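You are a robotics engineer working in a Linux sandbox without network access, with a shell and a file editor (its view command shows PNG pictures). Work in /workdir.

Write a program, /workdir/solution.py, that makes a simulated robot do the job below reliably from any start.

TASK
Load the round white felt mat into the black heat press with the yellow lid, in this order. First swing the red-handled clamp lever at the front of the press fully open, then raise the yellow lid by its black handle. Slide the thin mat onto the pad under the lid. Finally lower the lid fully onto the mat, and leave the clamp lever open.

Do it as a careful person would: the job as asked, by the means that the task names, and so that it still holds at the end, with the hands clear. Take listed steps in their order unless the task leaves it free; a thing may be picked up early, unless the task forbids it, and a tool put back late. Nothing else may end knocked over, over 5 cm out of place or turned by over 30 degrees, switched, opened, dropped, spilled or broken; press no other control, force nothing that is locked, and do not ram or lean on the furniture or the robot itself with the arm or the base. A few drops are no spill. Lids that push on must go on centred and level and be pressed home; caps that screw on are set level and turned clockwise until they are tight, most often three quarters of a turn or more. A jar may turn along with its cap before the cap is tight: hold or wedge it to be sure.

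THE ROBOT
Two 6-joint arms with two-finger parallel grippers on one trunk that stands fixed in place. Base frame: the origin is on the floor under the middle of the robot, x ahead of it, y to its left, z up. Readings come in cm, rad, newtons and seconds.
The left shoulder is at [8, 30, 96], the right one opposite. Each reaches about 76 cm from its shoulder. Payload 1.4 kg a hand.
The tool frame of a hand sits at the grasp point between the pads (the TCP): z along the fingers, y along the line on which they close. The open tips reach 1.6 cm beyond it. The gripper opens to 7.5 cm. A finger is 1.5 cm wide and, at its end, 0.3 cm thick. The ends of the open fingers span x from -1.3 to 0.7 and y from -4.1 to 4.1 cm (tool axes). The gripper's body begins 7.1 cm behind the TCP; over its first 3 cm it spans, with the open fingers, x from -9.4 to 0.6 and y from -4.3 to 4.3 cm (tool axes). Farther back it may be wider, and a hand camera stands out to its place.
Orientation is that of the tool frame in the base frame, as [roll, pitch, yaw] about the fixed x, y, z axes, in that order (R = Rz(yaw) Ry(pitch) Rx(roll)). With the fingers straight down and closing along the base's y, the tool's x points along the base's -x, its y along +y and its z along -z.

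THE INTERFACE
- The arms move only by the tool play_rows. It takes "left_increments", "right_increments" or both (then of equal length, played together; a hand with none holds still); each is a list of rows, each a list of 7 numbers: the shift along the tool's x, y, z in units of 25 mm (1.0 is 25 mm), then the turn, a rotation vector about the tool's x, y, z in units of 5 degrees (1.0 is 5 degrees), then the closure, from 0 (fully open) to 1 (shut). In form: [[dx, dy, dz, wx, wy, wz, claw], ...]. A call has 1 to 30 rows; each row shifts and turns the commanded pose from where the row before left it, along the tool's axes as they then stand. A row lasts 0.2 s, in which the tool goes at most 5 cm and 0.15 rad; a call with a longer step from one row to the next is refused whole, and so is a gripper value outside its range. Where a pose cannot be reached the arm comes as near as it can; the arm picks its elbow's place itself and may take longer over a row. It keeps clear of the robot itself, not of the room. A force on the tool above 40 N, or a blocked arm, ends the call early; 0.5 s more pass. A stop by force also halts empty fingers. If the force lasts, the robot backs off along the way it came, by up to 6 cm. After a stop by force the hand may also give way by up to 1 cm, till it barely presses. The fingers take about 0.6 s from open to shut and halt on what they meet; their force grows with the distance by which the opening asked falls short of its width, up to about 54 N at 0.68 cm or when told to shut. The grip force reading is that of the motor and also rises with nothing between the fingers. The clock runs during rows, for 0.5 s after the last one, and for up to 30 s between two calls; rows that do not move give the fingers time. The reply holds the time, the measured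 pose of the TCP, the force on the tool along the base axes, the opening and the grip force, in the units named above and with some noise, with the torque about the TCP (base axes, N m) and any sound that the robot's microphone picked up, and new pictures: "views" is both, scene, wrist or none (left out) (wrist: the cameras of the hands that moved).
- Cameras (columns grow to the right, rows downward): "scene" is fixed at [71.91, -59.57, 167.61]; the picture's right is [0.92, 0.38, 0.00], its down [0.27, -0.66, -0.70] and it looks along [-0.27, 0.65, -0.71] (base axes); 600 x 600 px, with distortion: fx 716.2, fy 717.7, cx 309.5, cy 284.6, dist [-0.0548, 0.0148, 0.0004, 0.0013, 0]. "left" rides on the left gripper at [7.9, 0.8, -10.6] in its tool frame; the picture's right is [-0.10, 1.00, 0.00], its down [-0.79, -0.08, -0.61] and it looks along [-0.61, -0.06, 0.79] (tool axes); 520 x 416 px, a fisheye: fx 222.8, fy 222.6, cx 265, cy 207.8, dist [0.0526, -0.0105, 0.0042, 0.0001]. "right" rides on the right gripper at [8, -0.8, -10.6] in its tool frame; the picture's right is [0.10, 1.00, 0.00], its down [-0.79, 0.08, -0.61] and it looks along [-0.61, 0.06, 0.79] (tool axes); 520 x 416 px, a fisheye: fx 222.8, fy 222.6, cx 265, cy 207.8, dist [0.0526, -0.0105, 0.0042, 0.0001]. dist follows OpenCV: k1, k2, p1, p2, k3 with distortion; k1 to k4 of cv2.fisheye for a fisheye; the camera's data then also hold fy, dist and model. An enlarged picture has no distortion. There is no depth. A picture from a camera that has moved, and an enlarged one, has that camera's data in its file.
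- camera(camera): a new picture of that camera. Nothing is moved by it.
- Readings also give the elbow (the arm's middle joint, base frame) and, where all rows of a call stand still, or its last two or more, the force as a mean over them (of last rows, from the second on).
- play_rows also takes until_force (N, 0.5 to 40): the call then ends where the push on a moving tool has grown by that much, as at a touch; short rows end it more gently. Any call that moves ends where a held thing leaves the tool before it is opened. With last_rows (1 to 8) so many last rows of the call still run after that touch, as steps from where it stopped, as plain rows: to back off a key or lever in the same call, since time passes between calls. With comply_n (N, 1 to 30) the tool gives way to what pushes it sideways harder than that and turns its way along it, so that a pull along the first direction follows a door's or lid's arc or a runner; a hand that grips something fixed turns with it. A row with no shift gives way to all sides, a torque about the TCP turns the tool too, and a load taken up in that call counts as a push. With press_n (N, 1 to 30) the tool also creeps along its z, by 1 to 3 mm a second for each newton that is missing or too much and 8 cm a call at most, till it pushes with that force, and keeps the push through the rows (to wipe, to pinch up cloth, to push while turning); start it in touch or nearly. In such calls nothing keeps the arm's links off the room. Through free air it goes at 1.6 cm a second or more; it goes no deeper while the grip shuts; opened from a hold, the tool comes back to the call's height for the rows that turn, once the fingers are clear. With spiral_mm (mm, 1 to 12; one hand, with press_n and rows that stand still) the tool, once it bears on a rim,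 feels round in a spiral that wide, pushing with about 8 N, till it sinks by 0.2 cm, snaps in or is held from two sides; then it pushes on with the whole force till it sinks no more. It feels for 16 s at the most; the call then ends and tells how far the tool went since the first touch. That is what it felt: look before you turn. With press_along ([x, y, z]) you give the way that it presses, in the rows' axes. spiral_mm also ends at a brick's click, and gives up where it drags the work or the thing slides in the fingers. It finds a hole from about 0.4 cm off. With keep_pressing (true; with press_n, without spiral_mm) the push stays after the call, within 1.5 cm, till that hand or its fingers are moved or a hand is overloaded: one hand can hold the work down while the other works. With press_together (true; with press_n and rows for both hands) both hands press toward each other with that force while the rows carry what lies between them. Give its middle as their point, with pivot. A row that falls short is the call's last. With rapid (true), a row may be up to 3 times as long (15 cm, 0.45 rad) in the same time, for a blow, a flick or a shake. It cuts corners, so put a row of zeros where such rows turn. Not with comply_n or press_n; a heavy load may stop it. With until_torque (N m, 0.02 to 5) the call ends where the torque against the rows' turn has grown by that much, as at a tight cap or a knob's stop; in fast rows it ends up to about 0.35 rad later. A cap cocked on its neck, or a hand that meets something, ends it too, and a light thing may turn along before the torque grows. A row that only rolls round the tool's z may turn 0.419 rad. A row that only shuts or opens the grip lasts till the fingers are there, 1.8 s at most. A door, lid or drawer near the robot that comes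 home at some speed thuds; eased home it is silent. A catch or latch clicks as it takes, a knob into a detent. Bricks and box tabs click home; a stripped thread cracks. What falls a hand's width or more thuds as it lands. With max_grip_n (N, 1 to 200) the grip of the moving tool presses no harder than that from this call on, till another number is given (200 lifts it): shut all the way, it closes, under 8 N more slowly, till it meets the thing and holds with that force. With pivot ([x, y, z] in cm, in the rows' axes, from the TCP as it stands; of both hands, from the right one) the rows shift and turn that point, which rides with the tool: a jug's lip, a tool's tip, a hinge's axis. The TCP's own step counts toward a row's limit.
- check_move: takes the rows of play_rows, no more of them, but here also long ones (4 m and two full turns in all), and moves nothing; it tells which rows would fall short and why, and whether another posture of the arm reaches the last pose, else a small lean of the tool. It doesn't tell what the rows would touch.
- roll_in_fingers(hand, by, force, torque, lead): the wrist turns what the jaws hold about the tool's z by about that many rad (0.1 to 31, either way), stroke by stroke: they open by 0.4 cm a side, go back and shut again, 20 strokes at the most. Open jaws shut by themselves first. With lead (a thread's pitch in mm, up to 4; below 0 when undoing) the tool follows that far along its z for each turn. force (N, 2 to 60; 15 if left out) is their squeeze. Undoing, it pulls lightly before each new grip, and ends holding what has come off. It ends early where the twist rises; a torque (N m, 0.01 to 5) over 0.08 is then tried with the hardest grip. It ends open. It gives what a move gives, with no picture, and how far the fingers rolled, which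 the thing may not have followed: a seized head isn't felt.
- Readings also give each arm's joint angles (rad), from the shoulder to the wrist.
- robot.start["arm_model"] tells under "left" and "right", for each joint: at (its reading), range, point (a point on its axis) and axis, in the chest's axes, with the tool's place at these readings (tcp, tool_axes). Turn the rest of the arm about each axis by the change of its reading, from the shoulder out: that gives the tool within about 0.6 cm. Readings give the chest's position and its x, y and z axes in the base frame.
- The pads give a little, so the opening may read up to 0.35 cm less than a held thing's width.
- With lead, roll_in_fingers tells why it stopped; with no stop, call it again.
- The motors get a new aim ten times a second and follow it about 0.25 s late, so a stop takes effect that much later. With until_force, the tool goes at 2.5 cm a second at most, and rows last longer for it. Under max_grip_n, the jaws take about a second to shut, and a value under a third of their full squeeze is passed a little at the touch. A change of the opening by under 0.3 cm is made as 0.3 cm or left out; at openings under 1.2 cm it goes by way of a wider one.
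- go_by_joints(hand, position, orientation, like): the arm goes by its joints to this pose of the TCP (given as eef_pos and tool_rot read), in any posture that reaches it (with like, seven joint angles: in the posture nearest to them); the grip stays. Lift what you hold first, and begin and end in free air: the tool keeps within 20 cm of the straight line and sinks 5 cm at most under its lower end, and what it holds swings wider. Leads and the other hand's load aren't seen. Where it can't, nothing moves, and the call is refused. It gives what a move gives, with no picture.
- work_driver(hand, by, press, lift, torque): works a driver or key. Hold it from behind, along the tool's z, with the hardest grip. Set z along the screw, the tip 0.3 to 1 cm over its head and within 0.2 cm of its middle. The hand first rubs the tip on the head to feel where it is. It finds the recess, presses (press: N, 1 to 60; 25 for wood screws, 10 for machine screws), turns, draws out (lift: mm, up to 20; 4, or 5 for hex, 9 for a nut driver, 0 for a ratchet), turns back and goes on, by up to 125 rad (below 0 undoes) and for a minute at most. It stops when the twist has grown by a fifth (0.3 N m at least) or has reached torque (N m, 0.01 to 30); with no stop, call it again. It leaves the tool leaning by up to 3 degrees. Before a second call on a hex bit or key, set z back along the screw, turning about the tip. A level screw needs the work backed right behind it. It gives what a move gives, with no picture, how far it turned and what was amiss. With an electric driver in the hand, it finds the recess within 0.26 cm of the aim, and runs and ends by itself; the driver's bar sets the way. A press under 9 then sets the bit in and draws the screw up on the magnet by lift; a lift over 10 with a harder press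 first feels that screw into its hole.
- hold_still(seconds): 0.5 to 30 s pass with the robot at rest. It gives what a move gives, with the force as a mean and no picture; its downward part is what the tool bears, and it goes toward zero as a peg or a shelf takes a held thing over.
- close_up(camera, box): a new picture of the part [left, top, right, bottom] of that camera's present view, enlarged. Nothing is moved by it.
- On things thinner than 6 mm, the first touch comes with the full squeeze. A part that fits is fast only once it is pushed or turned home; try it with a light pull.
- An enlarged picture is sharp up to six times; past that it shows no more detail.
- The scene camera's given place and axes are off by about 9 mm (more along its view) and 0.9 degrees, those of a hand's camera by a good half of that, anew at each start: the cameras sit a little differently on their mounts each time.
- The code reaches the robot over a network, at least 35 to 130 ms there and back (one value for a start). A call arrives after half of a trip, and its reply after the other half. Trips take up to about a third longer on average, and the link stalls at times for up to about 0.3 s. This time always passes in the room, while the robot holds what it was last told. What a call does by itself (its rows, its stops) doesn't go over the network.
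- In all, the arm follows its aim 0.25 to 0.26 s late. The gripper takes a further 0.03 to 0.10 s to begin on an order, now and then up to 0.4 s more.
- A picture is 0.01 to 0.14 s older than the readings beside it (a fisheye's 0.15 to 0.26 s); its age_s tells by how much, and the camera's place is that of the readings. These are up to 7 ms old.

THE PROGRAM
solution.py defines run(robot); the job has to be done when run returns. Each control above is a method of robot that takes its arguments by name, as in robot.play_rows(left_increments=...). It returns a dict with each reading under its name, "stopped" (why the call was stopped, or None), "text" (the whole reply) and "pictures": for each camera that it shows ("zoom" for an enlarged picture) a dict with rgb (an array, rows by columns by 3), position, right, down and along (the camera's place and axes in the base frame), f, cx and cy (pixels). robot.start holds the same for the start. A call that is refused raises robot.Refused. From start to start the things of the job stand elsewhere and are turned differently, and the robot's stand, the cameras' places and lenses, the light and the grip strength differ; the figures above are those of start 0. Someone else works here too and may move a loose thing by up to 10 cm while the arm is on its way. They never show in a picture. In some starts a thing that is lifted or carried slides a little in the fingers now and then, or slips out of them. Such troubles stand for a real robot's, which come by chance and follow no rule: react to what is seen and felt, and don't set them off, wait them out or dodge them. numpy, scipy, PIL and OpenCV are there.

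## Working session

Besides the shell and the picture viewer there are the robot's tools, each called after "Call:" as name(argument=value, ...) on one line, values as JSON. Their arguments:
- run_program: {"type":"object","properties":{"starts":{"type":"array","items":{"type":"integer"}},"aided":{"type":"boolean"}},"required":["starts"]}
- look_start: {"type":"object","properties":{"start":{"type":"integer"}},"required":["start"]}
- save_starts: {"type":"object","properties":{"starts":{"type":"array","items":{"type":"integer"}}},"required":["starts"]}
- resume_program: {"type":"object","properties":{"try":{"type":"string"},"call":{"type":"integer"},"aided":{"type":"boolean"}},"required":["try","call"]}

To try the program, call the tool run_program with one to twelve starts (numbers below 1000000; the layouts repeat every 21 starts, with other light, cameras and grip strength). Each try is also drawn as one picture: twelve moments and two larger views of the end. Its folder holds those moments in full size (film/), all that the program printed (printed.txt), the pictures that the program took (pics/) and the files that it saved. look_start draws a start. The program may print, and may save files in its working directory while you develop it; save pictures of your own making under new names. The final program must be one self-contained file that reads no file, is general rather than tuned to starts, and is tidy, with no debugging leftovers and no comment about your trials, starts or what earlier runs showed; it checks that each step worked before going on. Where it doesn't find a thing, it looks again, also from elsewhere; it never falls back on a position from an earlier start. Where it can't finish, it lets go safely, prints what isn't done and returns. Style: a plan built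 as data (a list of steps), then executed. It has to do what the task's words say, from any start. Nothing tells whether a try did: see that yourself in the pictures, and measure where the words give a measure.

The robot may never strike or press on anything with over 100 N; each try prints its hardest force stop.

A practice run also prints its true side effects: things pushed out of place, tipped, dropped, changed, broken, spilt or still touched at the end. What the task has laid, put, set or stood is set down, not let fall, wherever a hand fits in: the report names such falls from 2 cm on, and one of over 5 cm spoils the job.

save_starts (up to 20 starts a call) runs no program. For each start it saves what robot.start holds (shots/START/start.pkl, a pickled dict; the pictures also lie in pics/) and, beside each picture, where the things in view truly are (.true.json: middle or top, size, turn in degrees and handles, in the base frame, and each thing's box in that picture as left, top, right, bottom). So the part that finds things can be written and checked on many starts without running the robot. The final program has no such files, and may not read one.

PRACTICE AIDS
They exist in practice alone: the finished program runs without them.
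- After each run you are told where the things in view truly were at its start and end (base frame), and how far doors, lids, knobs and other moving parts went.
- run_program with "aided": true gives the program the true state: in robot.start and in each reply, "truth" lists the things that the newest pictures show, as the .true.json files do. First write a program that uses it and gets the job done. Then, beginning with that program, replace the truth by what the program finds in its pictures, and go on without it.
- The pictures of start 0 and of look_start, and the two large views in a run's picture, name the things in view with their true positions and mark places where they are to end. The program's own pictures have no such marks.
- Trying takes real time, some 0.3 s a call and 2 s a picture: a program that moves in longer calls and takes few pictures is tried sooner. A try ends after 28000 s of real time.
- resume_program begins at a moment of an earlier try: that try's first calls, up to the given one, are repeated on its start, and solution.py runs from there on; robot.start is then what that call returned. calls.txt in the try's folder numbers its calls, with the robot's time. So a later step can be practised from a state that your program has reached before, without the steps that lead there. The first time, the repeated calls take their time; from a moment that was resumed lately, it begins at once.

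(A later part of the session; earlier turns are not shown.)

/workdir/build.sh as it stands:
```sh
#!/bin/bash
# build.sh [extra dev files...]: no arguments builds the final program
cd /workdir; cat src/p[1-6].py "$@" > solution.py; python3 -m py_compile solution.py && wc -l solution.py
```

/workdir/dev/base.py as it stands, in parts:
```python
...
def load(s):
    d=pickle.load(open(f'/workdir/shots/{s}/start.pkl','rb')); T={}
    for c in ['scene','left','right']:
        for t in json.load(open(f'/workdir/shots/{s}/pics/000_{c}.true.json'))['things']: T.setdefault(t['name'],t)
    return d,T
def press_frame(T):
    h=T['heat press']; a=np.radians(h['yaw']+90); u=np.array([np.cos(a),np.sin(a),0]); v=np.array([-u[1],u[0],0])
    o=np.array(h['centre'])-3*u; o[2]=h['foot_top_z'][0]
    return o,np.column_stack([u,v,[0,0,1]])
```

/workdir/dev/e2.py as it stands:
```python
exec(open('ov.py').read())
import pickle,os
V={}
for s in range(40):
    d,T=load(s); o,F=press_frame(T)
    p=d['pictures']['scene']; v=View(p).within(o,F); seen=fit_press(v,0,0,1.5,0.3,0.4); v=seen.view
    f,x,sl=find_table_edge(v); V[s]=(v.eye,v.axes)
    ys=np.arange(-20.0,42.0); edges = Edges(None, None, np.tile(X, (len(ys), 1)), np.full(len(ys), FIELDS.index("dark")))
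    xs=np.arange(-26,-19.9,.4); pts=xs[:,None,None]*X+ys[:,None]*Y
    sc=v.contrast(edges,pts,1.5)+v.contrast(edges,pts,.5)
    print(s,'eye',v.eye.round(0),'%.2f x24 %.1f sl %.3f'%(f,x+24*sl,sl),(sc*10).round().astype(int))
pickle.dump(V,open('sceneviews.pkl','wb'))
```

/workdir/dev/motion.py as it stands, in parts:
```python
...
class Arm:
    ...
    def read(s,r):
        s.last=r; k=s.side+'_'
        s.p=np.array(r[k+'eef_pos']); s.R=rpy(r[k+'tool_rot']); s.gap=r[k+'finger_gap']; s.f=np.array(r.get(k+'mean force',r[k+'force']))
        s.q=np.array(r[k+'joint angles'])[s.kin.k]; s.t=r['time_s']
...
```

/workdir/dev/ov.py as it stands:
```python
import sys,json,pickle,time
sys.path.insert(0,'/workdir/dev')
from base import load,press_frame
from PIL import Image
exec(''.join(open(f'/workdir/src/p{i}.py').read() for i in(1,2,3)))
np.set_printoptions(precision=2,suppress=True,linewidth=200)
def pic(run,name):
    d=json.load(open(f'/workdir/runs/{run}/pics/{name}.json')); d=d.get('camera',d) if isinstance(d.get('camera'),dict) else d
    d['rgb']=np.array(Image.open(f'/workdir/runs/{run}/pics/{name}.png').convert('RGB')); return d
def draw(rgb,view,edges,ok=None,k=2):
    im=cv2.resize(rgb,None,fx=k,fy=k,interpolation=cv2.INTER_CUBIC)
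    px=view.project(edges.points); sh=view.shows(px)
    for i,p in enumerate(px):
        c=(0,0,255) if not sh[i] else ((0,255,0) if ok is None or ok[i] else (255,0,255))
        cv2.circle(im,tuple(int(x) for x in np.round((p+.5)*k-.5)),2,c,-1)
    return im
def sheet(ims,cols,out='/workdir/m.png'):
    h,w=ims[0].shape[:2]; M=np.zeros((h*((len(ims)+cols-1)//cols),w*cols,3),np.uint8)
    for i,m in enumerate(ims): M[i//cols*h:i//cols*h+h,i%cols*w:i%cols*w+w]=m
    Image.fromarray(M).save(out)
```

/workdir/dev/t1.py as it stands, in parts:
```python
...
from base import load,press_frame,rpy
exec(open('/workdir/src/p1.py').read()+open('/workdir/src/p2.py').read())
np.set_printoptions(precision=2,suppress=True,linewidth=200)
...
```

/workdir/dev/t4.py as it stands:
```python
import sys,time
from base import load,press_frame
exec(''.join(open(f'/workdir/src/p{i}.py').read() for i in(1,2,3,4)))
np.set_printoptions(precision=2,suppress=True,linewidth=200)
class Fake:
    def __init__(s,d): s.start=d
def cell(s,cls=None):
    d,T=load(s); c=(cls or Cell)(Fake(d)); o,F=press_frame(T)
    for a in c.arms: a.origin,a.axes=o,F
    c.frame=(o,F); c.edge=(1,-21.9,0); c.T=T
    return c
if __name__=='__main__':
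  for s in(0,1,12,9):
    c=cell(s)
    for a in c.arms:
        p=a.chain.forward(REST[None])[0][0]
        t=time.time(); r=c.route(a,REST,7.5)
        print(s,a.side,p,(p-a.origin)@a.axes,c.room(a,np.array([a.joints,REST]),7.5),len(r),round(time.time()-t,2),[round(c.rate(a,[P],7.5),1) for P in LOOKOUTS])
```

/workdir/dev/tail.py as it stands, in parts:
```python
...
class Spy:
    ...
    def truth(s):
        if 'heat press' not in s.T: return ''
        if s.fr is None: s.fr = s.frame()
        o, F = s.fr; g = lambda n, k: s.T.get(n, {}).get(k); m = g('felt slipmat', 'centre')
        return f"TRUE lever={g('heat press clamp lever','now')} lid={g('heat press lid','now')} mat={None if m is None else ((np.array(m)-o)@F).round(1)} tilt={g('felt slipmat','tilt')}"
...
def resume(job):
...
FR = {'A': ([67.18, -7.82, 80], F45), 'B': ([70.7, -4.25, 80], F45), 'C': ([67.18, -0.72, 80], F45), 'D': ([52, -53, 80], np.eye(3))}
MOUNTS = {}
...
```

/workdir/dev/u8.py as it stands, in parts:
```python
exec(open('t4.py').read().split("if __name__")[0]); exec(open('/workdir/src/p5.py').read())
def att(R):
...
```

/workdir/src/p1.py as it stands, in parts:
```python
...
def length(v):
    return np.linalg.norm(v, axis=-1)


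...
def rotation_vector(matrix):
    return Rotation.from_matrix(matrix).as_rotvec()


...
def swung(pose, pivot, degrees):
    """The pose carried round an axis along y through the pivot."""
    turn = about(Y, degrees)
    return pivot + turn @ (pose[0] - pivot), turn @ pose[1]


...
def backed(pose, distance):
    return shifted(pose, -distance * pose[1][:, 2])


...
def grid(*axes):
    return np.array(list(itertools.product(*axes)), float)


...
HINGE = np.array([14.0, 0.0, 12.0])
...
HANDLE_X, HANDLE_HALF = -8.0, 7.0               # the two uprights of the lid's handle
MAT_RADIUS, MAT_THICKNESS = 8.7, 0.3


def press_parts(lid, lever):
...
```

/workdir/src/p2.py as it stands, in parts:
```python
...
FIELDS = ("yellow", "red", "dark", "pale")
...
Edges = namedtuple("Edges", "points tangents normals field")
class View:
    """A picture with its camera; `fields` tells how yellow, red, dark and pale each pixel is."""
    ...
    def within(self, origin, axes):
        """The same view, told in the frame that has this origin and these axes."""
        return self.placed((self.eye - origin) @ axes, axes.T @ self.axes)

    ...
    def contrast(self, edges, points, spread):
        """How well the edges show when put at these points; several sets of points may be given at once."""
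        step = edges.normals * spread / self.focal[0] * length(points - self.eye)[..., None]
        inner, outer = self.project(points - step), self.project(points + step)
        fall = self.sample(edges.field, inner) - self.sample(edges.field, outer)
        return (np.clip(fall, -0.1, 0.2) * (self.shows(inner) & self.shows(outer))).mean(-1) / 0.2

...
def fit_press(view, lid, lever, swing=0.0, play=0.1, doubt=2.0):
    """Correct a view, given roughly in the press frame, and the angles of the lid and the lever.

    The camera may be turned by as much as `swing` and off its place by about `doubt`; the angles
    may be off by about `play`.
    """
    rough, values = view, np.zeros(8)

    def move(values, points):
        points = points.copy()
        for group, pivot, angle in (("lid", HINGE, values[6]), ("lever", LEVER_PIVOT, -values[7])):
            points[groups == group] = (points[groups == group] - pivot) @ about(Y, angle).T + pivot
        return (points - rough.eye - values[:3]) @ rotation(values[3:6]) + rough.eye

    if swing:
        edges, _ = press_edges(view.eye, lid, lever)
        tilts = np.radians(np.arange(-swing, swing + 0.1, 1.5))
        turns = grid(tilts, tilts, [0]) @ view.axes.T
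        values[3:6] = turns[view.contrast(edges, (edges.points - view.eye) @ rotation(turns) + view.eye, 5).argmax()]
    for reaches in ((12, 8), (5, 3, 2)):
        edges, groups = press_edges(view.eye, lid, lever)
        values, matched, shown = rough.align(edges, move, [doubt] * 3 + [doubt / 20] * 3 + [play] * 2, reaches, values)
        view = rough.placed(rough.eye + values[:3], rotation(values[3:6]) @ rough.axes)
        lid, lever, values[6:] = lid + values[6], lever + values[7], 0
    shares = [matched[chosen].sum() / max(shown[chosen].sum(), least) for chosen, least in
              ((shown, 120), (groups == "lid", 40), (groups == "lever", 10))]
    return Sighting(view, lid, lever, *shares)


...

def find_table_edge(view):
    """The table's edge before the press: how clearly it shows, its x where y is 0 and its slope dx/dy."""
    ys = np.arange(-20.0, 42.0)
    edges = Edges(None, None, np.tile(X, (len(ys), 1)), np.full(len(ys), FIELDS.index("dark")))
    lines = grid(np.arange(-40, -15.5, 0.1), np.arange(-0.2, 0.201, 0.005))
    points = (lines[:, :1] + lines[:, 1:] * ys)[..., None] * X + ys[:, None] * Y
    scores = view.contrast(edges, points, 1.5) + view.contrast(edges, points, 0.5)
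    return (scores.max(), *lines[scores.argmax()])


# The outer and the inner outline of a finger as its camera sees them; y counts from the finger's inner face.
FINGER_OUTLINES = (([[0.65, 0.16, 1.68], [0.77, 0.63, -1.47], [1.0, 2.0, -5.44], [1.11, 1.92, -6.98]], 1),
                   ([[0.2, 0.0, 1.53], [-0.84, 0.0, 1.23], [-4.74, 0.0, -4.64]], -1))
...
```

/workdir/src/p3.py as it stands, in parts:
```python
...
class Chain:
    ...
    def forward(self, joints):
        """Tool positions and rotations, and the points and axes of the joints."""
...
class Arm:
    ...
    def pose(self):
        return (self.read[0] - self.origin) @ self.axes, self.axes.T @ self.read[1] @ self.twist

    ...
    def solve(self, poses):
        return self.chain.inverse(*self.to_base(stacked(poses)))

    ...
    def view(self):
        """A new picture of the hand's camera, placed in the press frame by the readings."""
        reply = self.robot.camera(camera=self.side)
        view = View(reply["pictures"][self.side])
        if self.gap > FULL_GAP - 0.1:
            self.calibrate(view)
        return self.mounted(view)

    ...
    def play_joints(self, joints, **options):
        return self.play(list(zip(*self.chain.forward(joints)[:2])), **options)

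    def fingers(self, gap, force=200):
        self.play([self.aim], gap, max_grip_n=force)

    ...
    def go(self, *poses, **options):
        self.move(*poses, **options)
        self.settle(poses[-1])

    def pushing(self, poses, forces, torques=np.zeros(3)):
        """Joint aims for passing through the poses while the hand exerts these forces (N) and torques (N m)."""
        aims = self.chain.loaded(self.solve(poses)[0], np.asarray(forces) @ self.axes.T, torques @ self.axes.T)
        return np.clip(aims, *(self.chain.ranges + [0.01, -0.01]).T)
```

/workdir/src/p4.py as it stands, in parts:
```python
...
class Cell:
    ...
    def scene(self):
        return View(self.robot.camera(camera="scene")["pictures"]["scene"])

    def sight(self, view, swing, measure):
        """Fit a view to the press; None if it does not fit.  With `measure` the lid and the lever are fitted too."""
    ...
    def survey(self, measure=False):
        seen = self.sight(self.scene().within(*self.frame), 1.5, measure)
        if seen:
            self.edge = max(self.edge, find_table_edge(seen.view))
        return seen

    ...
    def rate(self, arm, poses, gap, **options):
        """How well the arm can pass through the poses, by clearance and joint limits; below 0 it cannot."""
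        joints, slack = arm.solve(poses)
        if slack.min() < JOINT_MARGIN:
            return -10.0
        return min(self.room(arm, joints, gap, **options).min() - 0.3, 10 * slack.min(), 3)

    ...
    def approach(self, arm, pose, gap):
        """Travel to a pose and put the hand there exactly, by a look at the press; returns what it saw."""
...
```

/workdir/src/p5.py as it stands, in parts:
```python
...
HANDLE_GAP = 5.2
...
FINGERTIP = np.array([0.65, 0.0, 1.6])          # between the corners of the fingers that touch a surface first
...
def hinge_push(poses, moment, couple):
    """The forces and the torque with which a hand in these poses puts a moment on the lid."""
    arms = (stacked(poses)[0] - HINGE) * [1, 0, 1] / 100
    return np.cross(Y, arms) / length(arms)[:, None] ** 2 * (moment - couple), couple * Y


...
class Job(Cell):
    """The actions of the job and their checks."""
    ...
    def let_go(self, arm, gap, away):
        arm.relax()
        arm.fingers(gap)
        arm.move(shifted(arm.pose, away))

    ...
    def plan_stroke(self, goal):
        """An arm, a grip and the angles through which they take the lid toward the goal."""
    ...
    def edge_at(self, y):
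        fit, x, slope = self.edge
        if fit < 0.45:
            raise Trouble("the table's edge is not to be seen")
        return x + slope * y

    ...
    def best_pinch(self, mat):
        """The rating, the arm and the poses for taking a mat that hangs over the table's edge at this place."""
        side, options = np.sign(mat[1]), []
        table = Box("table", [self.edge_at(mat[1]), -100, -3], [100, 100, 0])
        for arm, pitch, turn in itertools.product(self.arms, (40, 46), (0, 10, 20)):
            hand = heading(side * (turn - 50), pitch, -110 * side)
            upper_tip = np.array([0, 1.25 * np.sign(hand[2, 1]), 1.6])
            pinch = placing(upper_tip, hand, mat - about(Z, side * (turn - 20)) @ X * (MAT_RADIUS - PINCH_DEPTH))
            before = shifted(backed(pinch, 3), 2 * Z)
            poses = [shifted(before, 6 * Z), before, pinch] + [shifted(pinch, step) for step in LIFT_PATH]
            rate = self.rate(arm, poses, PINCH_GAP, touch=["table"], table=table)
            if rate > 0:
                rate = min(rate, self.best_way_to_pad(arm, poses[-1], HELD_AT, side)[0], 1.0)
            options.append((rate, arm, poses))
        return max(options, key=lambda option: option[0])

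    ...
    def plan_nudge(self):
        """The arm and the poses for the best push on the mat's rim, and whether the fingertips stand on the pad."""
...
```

View /workdir/m.png

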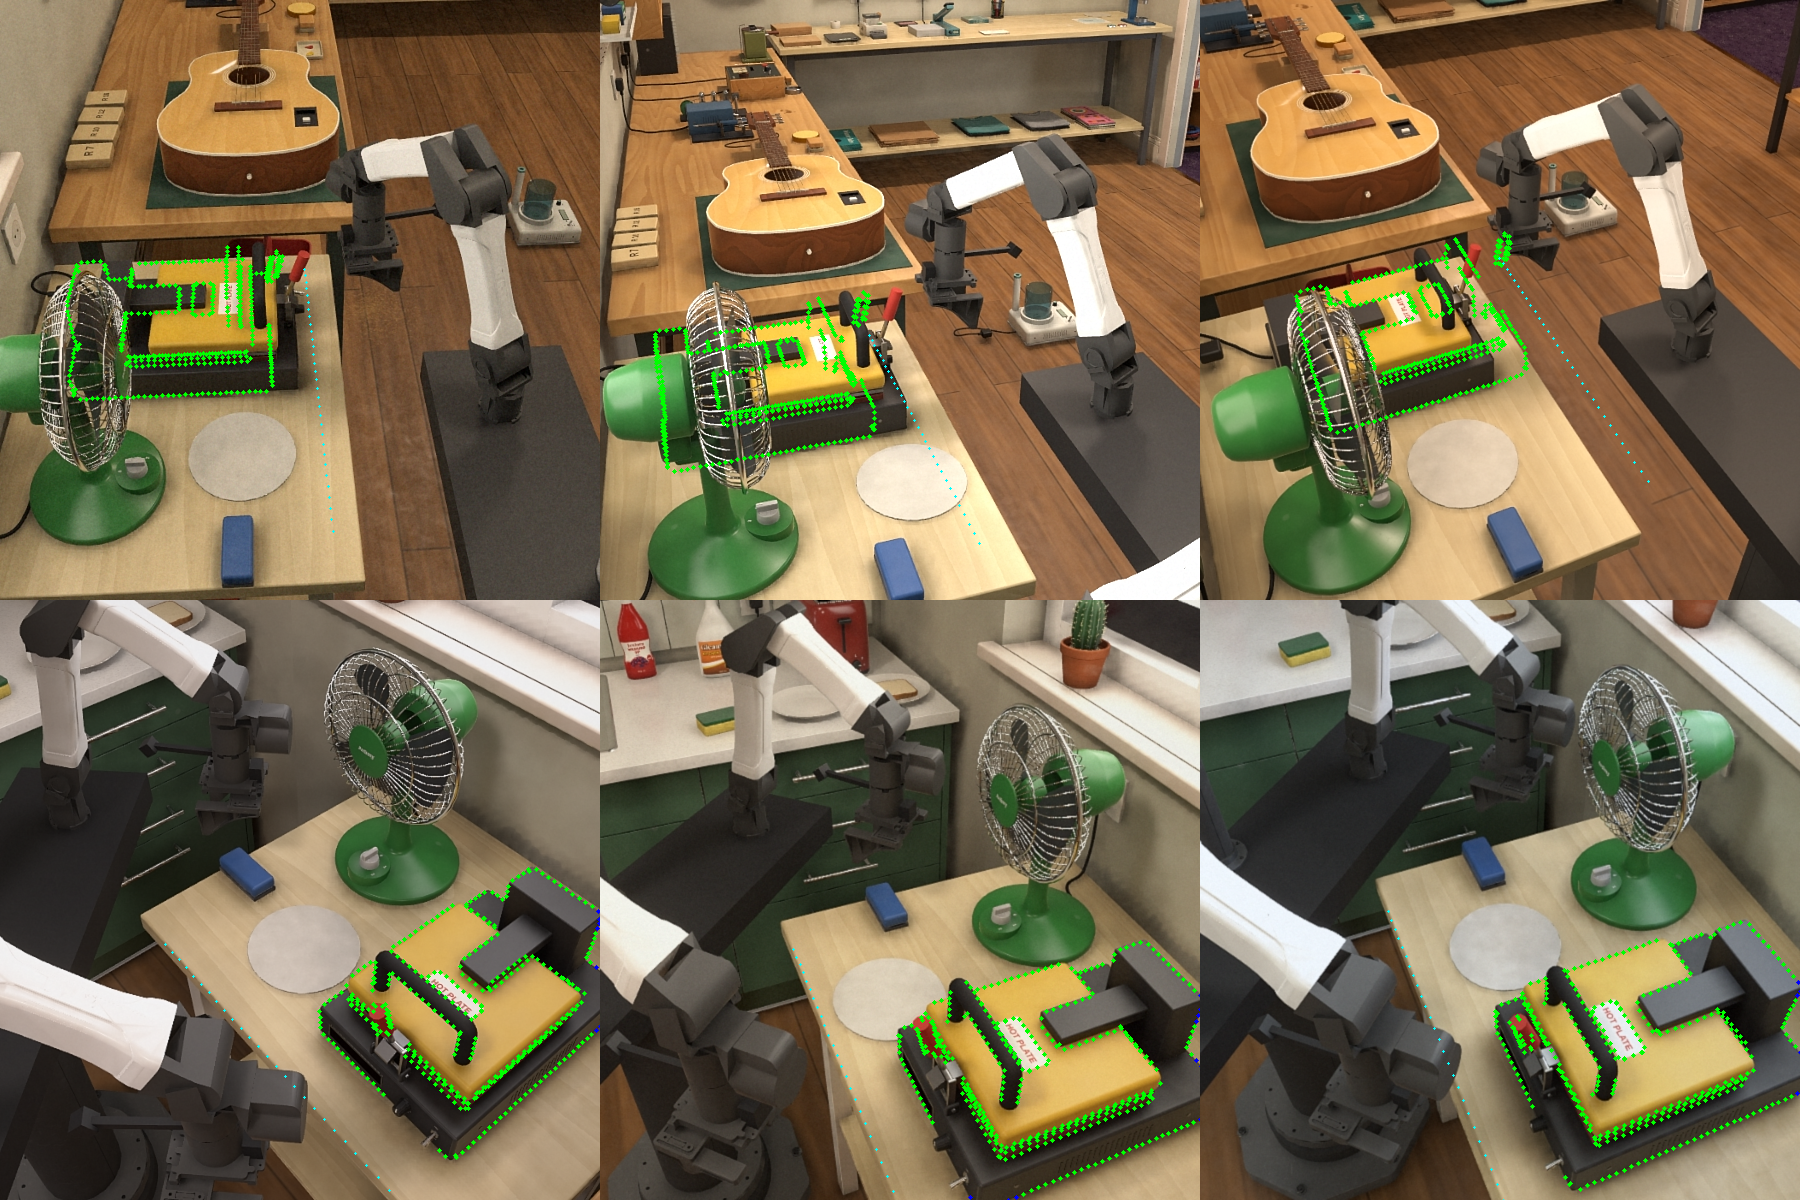

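```bash
cd /workdir; python3 - <<'E'
import re
s=open('src/p2.py').read()
s=s.replace("""        tilts = np.radians(np.arange(-swing, swing + 0.1, 1.5))
""","""        count = int(np.radians(swing) * view.focal[0] / 5.8)
        tilts = np.arange(-count, count + 1) * 5.8 / view.focal[0]
""")
open('src/p2.py','w').write(s)
s=open('src/p4.py').read()
s=s.replace("self.sight(self.scene().within(*self.frame), 1.5, measure)","self.sight(self.scene().within(*self.frame), 2, measure)")
open('src/p4.py','w').write(s)
E
cd dev; cat > e4.py <<'E'
exec(open('ov.py').read())
import glob
for s in (15,16,30):
    d,T=load(s); o,F=press_frame(T)
    v=View(d['pictures']['scene']).within(o,F); print(s,fit_press(v,0,0,2,0.3,0.4).fit)
for run,s in (('029_start0',0),('029_start1',1),('025_start9',9)):
    d,T=load(s); o,F=press_frame(T)
    for f in sorted(glob.glob(f'/workdir/runs/{run}/pics/*t.png')):
        name=f.split('/')[-1][:-4]; p=pic(run,name); v=View(p).within(o,F)
        best=max((fit_press(v,l,lv,9,3,1.0) for l,lv in ((0,0),(53,65))),key=lambda x:x.fit)
        if best.fit<.55 or best.view.eye[2]>27: continue
        t=time.time(); fit,x,sl=find_table_edge(best.view)
        print(run,name,'eye',best.view.eye.round(0),'%.2f | %.2f x24 %.1f sl %.3f'%(best.fit,fit,x+24*sl,sl),'%.1fs'%(time.time()-t))
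E
python3 e4.py
```

```text
15 0.7228070175438597
16 0.7366482504604052
30 0.6854166666666667
029_start0 000_left eye [-4. 58. 19.] 0.61 | 1.32 x24 -21.9 sl -0.020 0.9s
029_start0 000_right eye [-41.   8.  19.] 0.61 | 0.57 x24 -24.6 sl 0.005 0.8s
029_start0 003_right eye [-54.  21.  26.] 0.61 | 1.01 x24 -25.6 sl 0.000 0.8s
029_start0 005_left eye [-10.  65.  26.] 0.71 | 1.59 x24 -21.8 sl -0.010 0.8s
029_start0 007_right eye [-54.  21.  26.] 0.64 | 1.00 x24 -25.6 sl 0.000 0.8s
029_start0 009_right eye [-54.  21.  26.] 0.63 | 1.01 x24 -25.6 sl 0.000 0.8s
029_start0 028_right eye [-16.  20.   7.] 0.57 | 0.00 x24 -26.1 sl -0.170 0.9s
029_start0 114_left eye [-21.  26.  17.] 0.80 | 0.03 x24 -18.8 sl 0.065 0.8s
029_start0 121_left eye [-20.  27.  15.] 0.68 | 0.02 x24 -15.8 sl 0.150 0.8s
029_start0 133_left eye [-18.  27.  10.] 0.59 | 0.02 x24 -16.2 sl 0.070 0.9s
029_start0 143_right eye [-35.  27.  21.] 0.92 | 0.39 x24 -23.9 sl -0.005 0.8s
029_start0 152_right eye [-35.  28.  14.] 0.90 | 0.30 x24 -31.3 sl 0.005 0.8s
029_start0 161_right eye [-30.  24.  16.] 0.84 | 0.26 x24 -22.3 sl 0.005 0.9s
029_start0 166_right eye [-24.  21.  16.] 0.81 | 0.00 x24 -16.6 sl 0.200 0.8s
029_start0 175_right eye [-21.  23.  17.] 0.76 | 0.00 x24 -19.9 sl -0.015 0.9s
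029_start0 177_right eye [-10.  34.  14.] 0.60 | 0.81 x24 -21.6 sl 0.010 0.8s
029_start0 192_right eye [-10.  29.  14.] 0.62 | 0.75 x24 -21.6 sl 0.005 0.8s
029_start0 194_right eye [-17.  26.  15.] 0.60 | 0.85 x24 -21.9 sl 0.000 0.8s
029_start0 206_right eye [-15.  23.  15.] 0.60 | 0.72 x24 -21.7 sl -0.005 0.8s
029_start1 000_left eye [-10.  58.  19.] 0.63 | 1.55 x24 -21.6 sl -0.010 0.8s
029_start1 000_right eye [-47.  10.  20.] 0.75 | 0.67 x24 -25.2 sl 0.010 0.8s
029_start1 003_right eye [-60.  22.  25.] 0.65 | 0.81 x24 -26.2 sl 0.005 0.8s
029_start1 005_left eye [-16.  66.  26.] 0.72 | 1.73 x24 -22.0 sl -0.005 0.8s
029_start1 007_right eye [-60.  22.  25.] 0.64 | 0.79 x24 -26.2 sl 0.005 0.9s
029_start1 009_right eye [-60.  22.  25.] 0.65 | 0.77 x24 -26.2 sl 0.005 0.9s
029_start1 015_right eye [-34.  -1.  27.] 0.84 | 0.01 x24 -16.0 sl 0.195 0.9s
029_start1 039_right eye [-14.  20.   3.] 0.71 | 0.00 x24 -44.8 sl -0.200 0.9s
029_start1 094_left eye [-11.  18.  27.] 0.80 | 0.00 x24 -44.8 sl -0.200 0.9s
029_start1 165_left eye [-26.  24.  18.] 0.69 | 0.33 x24 -22.0 sl 0.000 0.8s
029_start1 171_left eye [-25.  25.  16.] 0.64 | 0.30 x24 -22.0 sl -0.005 0.8s
029_start1 182_left eye [-23.  25.  10.] 0.65 | 0.07 x24 -22.5 sl -0.045 0.9s
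029_start1 190_left eye [-32.  24.  15.] 0.61 | 0.63 x24 -23.6 sl 0.000 0.9s
029_start1 194_right eye [-36.  27.  21.] 0.90 | 0.49 x24 -23.9 sl 0.000 0.8s
029_start1 198_right eye [-35.  28.  20.] 0.92 | 0.40 x24 -21.6 sl 0.200 0.9s
029_start1 208_right eye [-35.  28.  14.] 0.92 | 0.34 x24 -24.7 sl -0.015 0.9s
029_start1 220_right eye [-31.  23.  16.] 0.88 | 0.32 x24 -23.5 sl 0.000 0.9s
029_start1 224_right eye [-24.  21.  16.] 0.82 | 0.02 x24 -18.8 sl 0.085 0.9s
029_start1 233_right eye [-22.  23.  17.] 0.78 | 0.01 x24 -18.7 sl 0.080 0.9s
029_start1 235_right eye [-15.  32.  12.] 0.61 | 0.55 x24 -21.4 sl 0.015 0.9s
029_start1 241_right eye [-15.  32.  14.] 0.64 | 0.63 x24 -21.6 sl 0.010 0.9s
029_start1 260_right eye [-15.  26.  13.] 0.70 | 0.44 x24 -21.4 sl 0.015 0.9s
029_start1 262_right eye [-19.  25.  14.] 0.67 | 0.90 x24 -21.6 sl 0.015 0.9s
029_start1 276_right eye [-18.  23.  14.] 0.60 | 0.74 x24 -21.9 sl 0.000 0.9s
029_start1 280_right eye [-18.  22.  13.] 0.58 | 0.68 x24 -21.7 sl 0.010 0.9s
025_start9 003_right eye [-39.  22.  26.] 0.71 | 0.90 x24 -23.8 sl 0.000 1.0s
025_start9 005_left eye [-39.  84.  26.] 0.82 | 0.13 x24 -21.6 sl -0.025 1.2s
025_start9 007_right eye [-39.  22.  26.] 0.71 | 0.92 x24 -23.9 sl 0.000 1.3s
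025_start9 033_right eye [-17.  20.   6.] 0.66 | 0.14 x24 -16.5 sl 0.130 1.3s
025_start9 081_right eye [-18.  25.  16.] 0.92 | 0.02 x24 -15.2 sl 0.020 1.2s
025_start9 087_right eye [-14.  25.  10.] 0.68 | 0.02 x24 -12.2 sl 0.190 1.4s
025_start9 098_right eye [-31.  23.  15.] 0.77 | 0.45 x24 -23.5 sl 0.000 1.3s
025_start9 101_right eye [-35.  29.  20.] 0.87 | 0.41 x24 -35.9 sl 0.000 1.1s
025_start9 109_right eye [-35.  30.  15.] 0.92 | 0.38 x24 -36.0 sl 0.000 1.1s
025_start9 119_right eye [-27.  26.  17.] 0.85 | 0.16 x24 -21.3 sl 0.030 1.1s
025_start9 126_right eye [-24.  17.  16.] 0.79 | 0.01 x24 -18.9 sl 0.080 1.1s
025_start9 139_right eye [-23.  16.  17.] 0.69 | 0.00 x24 -14.9 sl 0.200 1.2s
025_start9 203_right eye [-19.  10.  16.] 0.59 | 0.16 x24 -20.0 sl 0.045 1.2s
025_start9 205_right eye [-22.  12.  17.] 0.56 | 0.00 x24 -21.0 sl -0.095 1.3s
025_start9 207_right eye [-23.  12.  17.] 0.55 | 0.01 x24 -24.7 sl -0.190 1.1s
025_start9 219_right eye [-20.  11.  16.] 0.56 | 0.04 x24 -20.0 sl -0.185 1.1s
025_start9 224_right eye [-23.   8.  17.] 0.58 | 0.02 x24 -18.6 sl -0.045 1.1s
025_start9 240_right eye [-22.   5.  17.] 0.66 | 0.00 x24 -44.8 sl -0.200 1.2s
```

```bash
cd /workdir; python3 - <<'E'
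s=open('src/p2.py').read()
old=s[s.index('def find_table_edge'):s.index('# The outer and the inner outline')]
new='''def find_table_edge(view):
    """The table's edge before the press: how clearly it shows, its x where y is 0 and its slope dx/dy."""
    ys = np.arange(-20.0, 42.0, 2.0)
    edges = Edges(None, None, np.tile(X, (len(ys), 1)), np.full(len(ys), FIELDS.index("dark")))
    lines = grid(np.arange(-40, -15.5, 0.1), np.arange(-0.2, 0.201, 0.005))
    upper = (lines[:, :1] + lines[:, 1:] * ys)[..., None] * X + ys[:, None] * Y
    lower = upper - TABLE_THICKNESS * Z * (upper[..., :1] > view.eye[0])        # it shows from the front only
    scores = sum(view.contrast(edges, points, spread) for points in (upper, lower) for spread in (0.5, 1.5)) / 2
    return (scores.max(), *lines[scores.argmax()])


'''
s=s.replace(old,new); open('src/p2.py','w').write(s)
s=open('src/p1.py').read()
s=s.replace("MAT_RADIUS, MAT_THICKNESS = 8.7, 0.3\n","MAT_RADIUS, MAT_THICKNESS = 8.7, 0.3\nTABLE_THICKNESS = 3.0\n"); open('src/p1.py','w').write(s)
s=open('src/p5.py').read()
s=s.replace("[self.edge_at(mat[1]), -100, -3]","[self.edge_at(mat[1]), -100, -TABLE_THICKNESS]"); open('src/p5.py','w').write(s)
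E
cd dev; sed -i 's/1.5,0.3,0.4/2,0.3,0.4/; s/,(sc\*10).round().astype(int))/)/' e2.py; python3 e2.py | paste - - | cut -c1-150; python3 e4.py | awk '$9>0.4' | cut -c1-100
```

```text
0 eye [-33. -40.  87.] 0.64 x24 -22.4 sl 0.025	1 eye [-11. -52.  78.] 1.79 x24 -22.1 sl 0.000
2 eye [  8. 109.  94.] 1.31 x24 -21.7 sl 0.000	3 eye [11. 78. 92.] 1.06 x24 -21.7 sl 0.000
4 eye [-18. -48.  83.] 1.64 x24 -21.6 sl 0.005	5 eye [  5.  69. 100.] 1.14 x24 -22.0 sl -0.005
6 eye [13. 79. 89.] 1.17 x24 -21.6 sl 0.005	7 eye [15. 77. 90.] 0.97 x24 -21.6 sl 0.005
8 eye [-14. -46.  88.] 1.63 x24 -21.8 sl 0.000	9 eye [ 16. -38.  88.] 1.55 x24 -21.7 sl -0.005
10 eye [ -3. -40.  90.] 1.77 x24 -21.9 sl 0.000	11 eye [-1. 76. 96.] 1.46 x24 -21.7 sl 0.000
12 eye [-21. -54.  77.] 1.70 x24 -21.9 sl 0.000	13 eye [36. -2. 97.] 1.26 x24 -22.0 sl -0.005
14 eye [-2. 73. 99.] 1.27 x24 -21.7 sl 0.005	15 eye [-12. 101. 104.] 1.56 x24 -21.9 sl 0.000
16 eye [ 14. 114.  84.] 1.30 x24 -21.7 sl 0.000	17 eye [27. 61. 91.] 0.95 x24 -21.9 sl -0.005
18 eye [20. 66. 97.] 1.08 x24 -21.7 sl 0.000	19 eye [-51. -34.  90.] 0.49 x24 -21.9 sl 0.005
20 eye [-19. -52.  78.] 1.65 x24 -22.0 sl 0.000	21 eye [ 0. 83. 89.] 0.97 x24 -21.7 sl 0.005
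22 eye [-36. -48.  78.] 0.67 x24 -22.4 sl 0.195	23 eye [  1. 101. 103.] 1.35 x24 -22.0 sl 0.000
24 eye [-17. -49.  84.] 1.59 x24 -21.6 sl 0.005	25 eye [18. 75. 90.] 0.99 x24 -21.7 sl 0.000
26 eye [33. 45. 99.] 1.12 x24 -21.6 sl 0.005	27 eye [ 18.  86. 127.] 1.29 x24 -21.8 sl 0.000
28 eye [37. 41. 99.] 1.24 x24 -21.5 sl 0.000	29 eye [-21. -80. 100.] 1.75 x24 -22.2 sl -0.005
30 eye [22. 99. 98.] 1.20 x24 -21.7 sl 0.000	31 eye [ -2.  97. 107.] 1.28 x24 -21.9 sl 0.000
32 eye [28. 57. 97.] 1.25 x24 -21.7 sl -0.005	33 eye [ 10. -74. 104.] 1.69 x24 -22.0 sl -0.005
34 eye [-21. -54.  73.] 1.59 x24 -22.1 sl 0.000	35 eye [  3. -67. 111.] 1.84 x24 -22.0 sl 0.000
36 eye [ 20. 108.  90.] 1.30 x24 -21.6 sl 0.000	37 eye [ 18. 102.  97.] 1.22 x24 -21.5 sl 0.000
38 eye [-4. 73. 95.] 1.15 x24 -21.9 sl 0.000	39 eye [-23. -56.  71.] 1.38 x24 -22.1 sl 0.000
029_start0 000_left eye [-4. 58. 19.] 0.61 | 1.33 x24 -21.9 sl -0.020 1.2s
029_start0 000_right eye [-41.   8.  19.] 0.61 | 0.49 x24 -22.1 sl 0.005 1.1s
029_start0 003_right eye [-54.  21.  26.] 0.61 | 0.78 x24 -22.3 sl 0.000 1.2s
029_start0 005_left eye [-10.  65.  26.] 0.71 | 1.61 x24 -21.8 sl -0.010 1.2s
029_start0 007_right eye [-54.  21.  26.] 0.64 | 0.76 x24 -22.3 sl 0.000 1.3s
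029_start0 009_right eye [-54.  21.  26.] 0.63 | 0.77 x24 -22.3 sl 0.000 1.1s
029_start0 177_right eye [-10.  34.  14.] 0.60 | 0.82 x24 -21.6 sl 0.010 1.3s
029_start0 192_right eye [-10.  29.  14.] 0.62 | 0.76 x24 -21.5 sl 0.010 1.2s
029_start0 194_right eye [-17.  26.  15.] 0.60 | 0.87 x24 -21.9 sl 0.000 1.1s
029_start0 206_right eye [-15.  23.  15.] 0.60 | 0.72 x24 -21.7 sl -0.005 1.1s
029_start1 000_left eye [-10.  58.  19.] 0.63 | 1.55 x24 -21.6 sl -0.010 1.0s
029_start1 000_right eye [-47.  10.  20.] 0.75 | 0.52 x24 -21.8 sl 0.015 1.1s
029_start1 003_right eye [-60.  22.  25.] 0.65 | 0.68 x24 -22.3 sl 0.005 1.2s
029_start1 005_left eye [-16.  66.  26.] 0.72 | 1.73 x24 -22.0 sl -0.005 1.1s
029_start1 007_right eye [-60.  22.  25.] 0.64 | 0.69 x24 -22.2 sl 0.010 1.2s
029_start1 009_right eye [-60.  22.  25.] 0.65 | 0.67 x24 -22.2 sl 0.010 1.3s
029_start1 190_left eye [-32.  24.  15.] 0.61 | 0.41 x24 -22.1 sl 0.000 1.2s
029_start1 235_right eye [-15.  32.  12.] 0.61 | 0.56 x24 -20.8 sl 0.035 1.2s
029_start1 241_right eye [-15.  32.  14.] 0.64 | 0.64 x24 -21.1 sl 0.025 1.2s
029_start1 260_right eye [-15.  26.  13.] 0.70 | 0.46 x24 -21.0 sl 0.025 1.3s
029_start1 262_right eye [-19.  25.  14.] 0.67 | 0.92 x24 -21.9 sl 0.005 1.2s
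029_start1 276_right eye [-18.  23.  14.] 0.60 | 0.75 x24 -21.9 sl 0.000 1.1s
029_start1 280_right eye [-18.  22.  13.] 0.58 | 0.71 x24 -21.8 sl 0.005 1.2s
025_start9 003_right eye [-39.  22.  26.] 0.71 | 0.85 x24 -22.1 sl 0.000 1.2s
025_start9 007_right eye [-39.  22.  26.] 0.71 | 0.82 x24 -22.1 sl 0.000 1.2s
025_start9 101_right eye [-35.  29.  20.] 0.87 | 0.41 x24 -35.9 sl 0.000 1.2s
```

```bash
cd /workdir/dev; cat > e5.py <<'E'
exec(open('t4.py').read().split("if __name__")[0]); exec(open('/workdir/src/p5.py').read())
for s in (0,1,12,9):
    c=cell(s,Job); c.lever=65
    for lid in (40,44,48,52,56):
        c.lid=lid; out=[]
        r,arm,poses=c.best_pinch(np.array([-18,24,.3])); out.append('pinch %.2f %s'%(r,arm.side[0]))
        c.arm=arm
        for m in ((-2,7.2),(-2.1,2.2),(-1,1),(0.6,1.2),(-1.2,-.3)):
            c.mat=np.array([*m,7.5])
            try:
                a,w,on=c.plan_nudge(); tip=lambda p:(p[0]+p[1]@FINGERTIP)[:2]
                out.append('%s %s %s %.1f'%(a.side[0],'pad' if on else 'out',(tip(w[2])-tip(w[1])).round(1),c.rate(a,w,0,touch=['pad','base'])))
            except Trouble: out.append('none')
        print(s,lid,' | '.join(out))
E
python3 e5.py
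```

```text
0 40 pinch 1.00 r | r out [-0.2 -6.5] 0.9 | r pad [ 2.5 -2.7] 2.1 | r pad [ 1.5 -1.4] 2.3 | r pad [ 0.7 -1.3] 0.2 | r pad [1.7 0.7] 2.2
0 44 pinch 1.00 r | r out [-0.2 -6.6] 1.7 | r pad [ 2.4 -2.7] 2.3 | r pad [ 1.4 -1.4] 2.5 | r pad [ 0.6 -1.3] 1.0 | r pad [1.7 0.7] 2.2
0 48 pinch 1.00 r | r out [-0.2 -6.5] 2.4 | r pad [ 2.4 -2.7] 2.0 | r pad [ 1.5 -1.4] 2.3 | r pad [ 0.6 -1.3] 2.1 | r pad [1.7 0.7] 2.2
0 52 pinch 1.00 r | r out [-0.2 -6.5] 3.0 | r pad [ 2.4 -2.7] 3.0 | r pad [ 1.5 -1.4] 3.0 | r pad [ 0.6 -1.3] 2.2 | r pad [1.7 0.7] 2.2
0 56 pinch 1.00 r | r out [-0.2 -6.5] 3.0 | r pad [ 2.4 -2.7] 3.0 | r pad [ 1.5 -1.4] 3.0 | r pad [ 0.6 -1.3] 2.5 | r pad [1.7 0.7] 2.2
1 40 pinch 1.00 r | r out [-0.2 -6.6] 0.7 | r pad [ 2.5 -2.7] 2.1 | r pad [ 1.5 -1.4] 2.3 | r pad [ 0.7 -1.3] 0.2 | r pad [1.7 0.7] 2.2
1 44 pinch 1.00 r | r out [-0.2 -6.6] 1.7 | r pad [ 2.4 -2.7] 2.3 | r pad [ 1.4 -1.4] 2.5 | r pad [ 0.6 -1.3] 1.0 | r pad [1.7 0.7] 2.2
1 48 pinch 1.00 r | r out [-0.2 -6.6] 2.5 | r pad [ 2.4 -2.7] 2.0 | r pad [ 1.5 -1.4] 2.3 | r pad [ 0.6 -1.3] 2.1 | r pad [1.7 0.7] 2.2
1 52 pinch 1.00 r | r out [-0.2 -6.6] 3.0 | r pad [ 2.4 -2.7] 3.0 | r pad [ 1.5 -1.4] 3.0 | r pad [ 0.6 -1.3] 2.2 | r pad [1.7 0.7] 2.2
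1 56 pinch 1.00 r | r out [-0.2 -6.6] 3.0 | r pad [ 2.4 -2.7] 3.0 | r pad [ 1.5 -1.4] 3.0 | r pad [ 0.6 -1.3] 2.7 | r pad [1.7 0.7] 2.2
12 40 pinch 1.00 r | r out [-0.2 -6.6] 0.7 | r pad [ 2.5 -2.7] 2.1 | r pad [ 1.5 -1.4] 2.3 | r pad [ 0.7 -1.3] 0.2 | r pad [1.7 0.7] 2.2
12 44 pinch 1.00 r | r out [-0.2 -6.6] 1.7 | r pad [ 2.4 -2.7] 2.3 | r pad [ 1.4 -1.4] 2.5 | r pad [ 0.6 -1.3] 1.0 | r pad [1.7 0.7] 2.2
12 48 pinch 1.00 r | r out [-0.2 -6.6] 2.5 | r pad [ 2.4 -2.7] 2.0 | r pad [ 1.5 -1.4] 2.3 | r pad [ 0.6 -1.3] 2.1 | r pad [1.7 0.7] 2.2
12 52 pinch 1.00 r | r out [-0.2 -6.6] 3.0 | r pad [ 2.4 -2.7] 2.8 | r pad [ 1.5 -1.4] 3.0 | r pad [ 0.6 -1.3] 2.2 | r pad [1.7 0.7] 2.2
12 56 pinch 1.00 r | r out [-0.2 -6.6] 3.0 | r pad [ 2.4 -2.7] 2.8 | r pad [ 1.5 -1.4] 3.0 | r pad [ 0.6 -1.3] 2.9 | r pad [1.7 0.7] 2.2
9 40 pinch 1.00 r | r out [-0.2 -6.4] 1.0 | r pad [ 2.5 -2.7] 2.1 | r pad [ 1.5 -1.4] 2.3 | r pad [ 0.7 -1.3] 0.2 | r pad [1.7 0.7] 2.2
9 44 pinch 1.00 r | r out [-0.2 -6.6] 1.7 | r pad [ 2.4 -2.7] 2.3 | r pad [ 1.4 -1.4] 2.5 | r pad [ 0.6 -1.3] 1.0 | r pad [1.7 0.7] 2.2
9 48 pinch 1.00 r | r out [-0.2 -6.4] 2.2 | r pad [ 2.4 -2.7] 2.0 | r pad [ 1.5 -1.4] 2.3 | r pad [ 0.6 -1.3] 2.1 | r pad [1.7 0.7] 2.2
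9 52 pinch 1.00 r | r out [-0.2 -6.4] 3.0 | r pad [ 2.4 -2.7] 3.0 | r pad [ 1.5 -1.4] 3.0 | r pad [ 0.6 -1.3] 2.2 | r pad [1.7 0.7] 2.2
9 56 pinch 1.00 r | r out [-0.2 -6.4] 3.0 | r pad [ 2.4 -2.7] 3.0 | r pad [ 1.5 -1.4] 3.0 | r pad [ 0.6 -1.3] 2.5 | r pad [1.7 0.7] 2.2
```

```bash
cd /workdir; cat > dev/x.py <<'E'

FRAME = FR['B']; MOUNTS = pickle.load(open('/workdir/runs/029_start1/mounts.pkl','rb')) if False else MOUNTS_
def run(robot):
    robot = Spy(robot)
    robot.start = dict(robot.start, pictures={c: robot.camera(camera=c)['pictures'][c] for c in ('left', 'right', 'scene')})
    job = Job(robot); job.arm = job.arms[1]; resume(job)
    arm, grip, angles = job.plan_stroke(58)
    job.approach(arm, backed(swung(grip, HINGE, job.lid), 5), HANDLE_GAP)
    arm.go(swung(grip, HINGE, job.lid)); arm.fingers(0)
    print('q0', arm.joints, 'ranges', arm.chain.ranges.T)
    lid0 = job.lid
    for ang, M in [(lid0, 2), (lid0, 4), (lid0, 5), (lid0, 5.8), (lid0 + 2, 5.8), (lid0 + 4, 5.8), (lid0 + 6, 5.8), (lid0 + 8, 5.8), (lid0 + 10, 5.8), (lid0 + 10, 6.5), (lid0 + 10, 7.2)]:
        poses = [swung(grip, HINGE, ang)]
        aims = arm.pushing(poses, *hinge_push(poses, M, 1.5 * M / 5.8))
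        ok = arm.play_joints(aims, step=1.2); r = robot.last
        robot.camera(camera='scene')
        P = arm.chain.forward(aims)
        print('ang %.1f M %.1f' % (ang, M), ok, 'aim-q', aims[0] - arm.joints, 'q-nom', arm.joints - arm.solve(poses)[0][0], 'dp %.1f dR %.2f' % (length(P[0][0] - arm.read[0]), length(rotation_vector(P[1][0] @ arm.read[1].T))), 'F', np.array(r[arm.side + '_force']) @ arm.axes, 'T', np.array(r[arm.side + '_torque']) @ arm.axes, 'gap', arm.gap, robot.truth()[:30])
        if not ok: print(r['text'][:600])
    job.let_go(arm, HANDLE_GAP, -5 * arm.pose[1][:, 2]); robot.camera(camera='scene'); print(robot.truth())
E
python3 - <<'E'
import pickle
m=pickle.load(open('/workdir/runs/029_start1/mounts.pkl','rb'))
s=open('/workdir/dev/x.py').read().replace("pickle.load(open('/workdir/runs/029_start1/mounts.pkl','rb')) if False else MOUNTS_",repr(m))
open('/workdir/dev/x.py','w').write(s)
E
./build.sh dev/tail.py dev/x.py
```

```text
1369 solution.py
```

Call:
resume_program(try="029_start1", call=75, aided=true)

```text
start 1: the program ran to its end; ended at 174 s after 37 calls; force stops 2, the hardest at 40 N; side effects: none; picture: runs/030_start1/film.png
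truly, at the start (base frame, cm): heat press clamp lever middle [60.5, -14.4, 95.8], turned to -0.0 degrees (shut 0.0, open 65.0); heat press lid middle [70.7, -4.3, 89.9], turned to -0.0 degrees (shut 0.0, open 65.0); felt slipmat middle [46.4, 4.7, 80.1], turned -46.0 degrees; heat press pad top [70.7, -4.2, 87.2], turned -45.0 degrees; board wiper middle [37.5, 23.3, 81.5], turned 135.0 degrees; heat press temperature knob middle [63.3, -18.0, 83.7], turned to -0.0 degrees (shut -135.0, open 135.0); desk fan speed dial middle [57.6, 25.1, 84.7], turned to 0.0 degrees (shut 0.0, open 120.0); sprung clamp tongue middle [61.9, -13.1, 90.0], slid to 0.22 (shut 0.0, open 0.5); heat press switch middle [66.7, -21.7, 83.1], turned to -18.0 degrees (shut -18.0, open 18.0); desk fan middle [62.6, 30.0, 99.9], turned -45.0 degrees; desk fan vanes middle [59.6, 27.1, 106.5], turned to 0.0 degrees (shut 0.0, open 180.0); fan cord middle [67.1, 45.6, 83.8]; fan plug middle [68.5, 50.1, 97.0], turned -45.0 degrees; heat press middle [72.8, -2.1, 88.0], turned -45.0 degrees
truly, at the end (base frame, cm): heat press clamp lever middle [55.5, -19.4, 89.3], turned to 65.0 degrees (shut 0.0, open 65.0); heat press lid middle [73.6, -1.4, 102.2], turned to 54.2 degrees (shut 0.0, open 65.0); felt slipmat middle [46.4, 4.7, 80.1], turned -46.0 degrees; heat press pad top [70.7, -4.2, 87.2], turned -45.0 degrees; sprung clamp tongue middle [68.6, -6.3, 112.5], slid to -0.0 (shut 0.0, open 0.5); desk fan vanes middle [59.6, 27.1, 106.5], turned to 0.0 degrees (shut 0.0, open 180.0); heat press middle [72.8, -2.1, 88.0], turned -45.0 degrees; desk fan middle [62.6, 30.0, 99.9], turned -45.0 degrees; desk fan speed dial middle [57.6, 25.1, 84.7], turned to 0.0 degrees (shut 0.0, open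 120.0); heat press temperature knob middle [63.3, -18.0, 83.7], turned to -0.0 degrees (shut -135.0, open 135.0); succulent middle [97.6, 26.9, 115.3], turned 135.0 degrees; heat press switch middle [66.7, -21.7, 83.1], turned to -18.0 degrees (shut -18.0, open 18.0); board wiper middle [37.5, 23.3, 81.5], turned 135.0 degrees
truly, parts that move: heat press clamp lever turns from 0 (shut) to 65 (open) degrees: -0 at the start, -0 to 65 on the way, 65 at the end; heat press lid turns from 0 (shut) to 65 (open) degrees: -0 at the start, -0 to 54.3 on the way, 54.2 at the end; heat press temperature knob turns from -135 (shut) to 135 (open) degrees: -0 at the start, -0 to -0 on the way, -0 at the end; desk fan speed dial turns from 0 (shut) to 120 (open) degrees: 0 at the start, 0 to 0 on the way, 0 at the end; sprung clamp tongue slides from 0 (shut) to 5 (open) mm: 2.2 at the start, -0 to 2.2 on the way, -0 at the end; heat press switch turns from -18 (shut) to 18 (open) degrees: -18 at the start, -18 to -18 on the way, -18 at the end; desk fan vanes turns from 0 (shut) to 180 (open) degrees: 0 at the start, 0 to 0 on the way, 0 at the end
l_rot: [-1.936, 0.677, -2.212]
left_force: [-9.3, 3.3, -7.2]
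left_torque: [0.1, -0.41, -0.53]
left_finger_gap: 2.15
left_gripper_force: 55.1
left_joint angles: [0.367, 0.796, 0.0, 0.756, 0.3, 1.532, 0.85]
left_elbow: [25.5, 22.58, 114.5]
right_eef_pos: [27.76, -31.06, 102.03]
right_tool_rot: [-3.1, 0.604, -3.077]
right_force: [0.4, -0.8, -0.4]
right_torque: [0.01, 0.01, 0.01]
right_finger_gap: 7.47
right_gripper_force: 0.0
right_joint angles: [-0.049, -0.59, 0.0, 2.147, 0.981, 1.55, -0.093]
right_elbow: [-6.7, -29.38, 117.89]
left joint
   !! STOP call 30 stopped in row 16 (left hand): the arm was blocked; the commanded pose is now the measured one
ang 59.4 M 6.5 False aim-q [-0.15 -0.02 -0.13 -0.08  0.29  0.19] q-nom [-0.   -0.03  0.08 -0.04 -0.12 -0.09] dp 17.8 dR 0.55 F [-5.87  5.73 -8.1 ] T [-0.37 -0.16 -0.31] gap 2.15 TRUE lever=65.0 lid=52.8 mat=[
time_s: 165.7
left_eef_pos: [67.88, 2.6, 111.81]
left_tool_rot: [-1.91, 0.66, -2.189]
left_force: [-8.2, -0.1, -8.1]
left_torque: [-0.15, -0.38, -0.31]
left_finger_gap: 2.15
left_gripper_force: 54.4
left_joint angles: [0.356, 0.799, 0.0, 0.756, 0.283, 1.524, 0.869]
left_elbow: [25.61, 22.7, 114.39]
right_eef_pos: [27.77, -31.05, 102.03]
right_tool_rot: [-3.1, 0.604, -3.077]
right_force: [0.4, 0.7, 1.1]
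right_torque: [0.02, 0.01, -0.02]
right_finger_gap: 7.47
right_gripper_force: 0.0
right_joint angles: [-0.049, -0.59, 0.0, 2.147, 0.981, 1.55, -0.093]
right_elbow: [-6.7, -29.38, 117.89]
left jo
   !! STOP call 32 stopped in row 17 (left hand): the arm was blocked; the commanded pose is now the measured one
ang 59.4 M 7.2 False aim-q [-0.17 -0.02 -0.15 -0.06  0.3   0.17] q-nom [-0.01 -0.04  0.1  -0.08 -0.12 -0.07] dp 19.0 dR 0.56 F [-4.88  5.87 -6.3 ] T [-0.47 -0.22 -0.52] gap 2.15 TRUE lever=65.0 lid=54.3 mat=[
time_s: 170.4
left_eef_pos: [68.27, 2.91, 112.13]
left_tool_rot: [-1.88, 0.645, -2.152]
left_force: [-7.6, 0.7, -6.3]
left_torque: [-0.18, -0.49, -0.52]
left_finger_gap: 2.15
left_gripper_force: 54.8
left_joint angles: [0.351, 0.794, 0.0, 0.773, 0.248, 1.531, 0.892]
left_elbow: [25.49, 22.9, 114.5]
right_eef_pos: [27.75, -31.08, 102.03]
right_tool_rot: [-3.1, 0.604, -3.079]
right_force: [0.5, 0.1, 0.3]
right_torque: [-0.01, -0.04, 0.03]
right_finger_gap: 7.47
right_gripper_force: 0.1
right_joint angles: [-0.049, -0.59, 0.0, 2.147, 0.981, 1.55, -0.093]
right_elbow: [-6.7, -29.38, 117.89]
left j
  fingers c35 (5.2,) gap 5.25 at [ 4.34  6.81 31.11]
TRUE lever=65.0 lid=54.2 mat=[-10.9  23.5   0.1] tilt=0
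```

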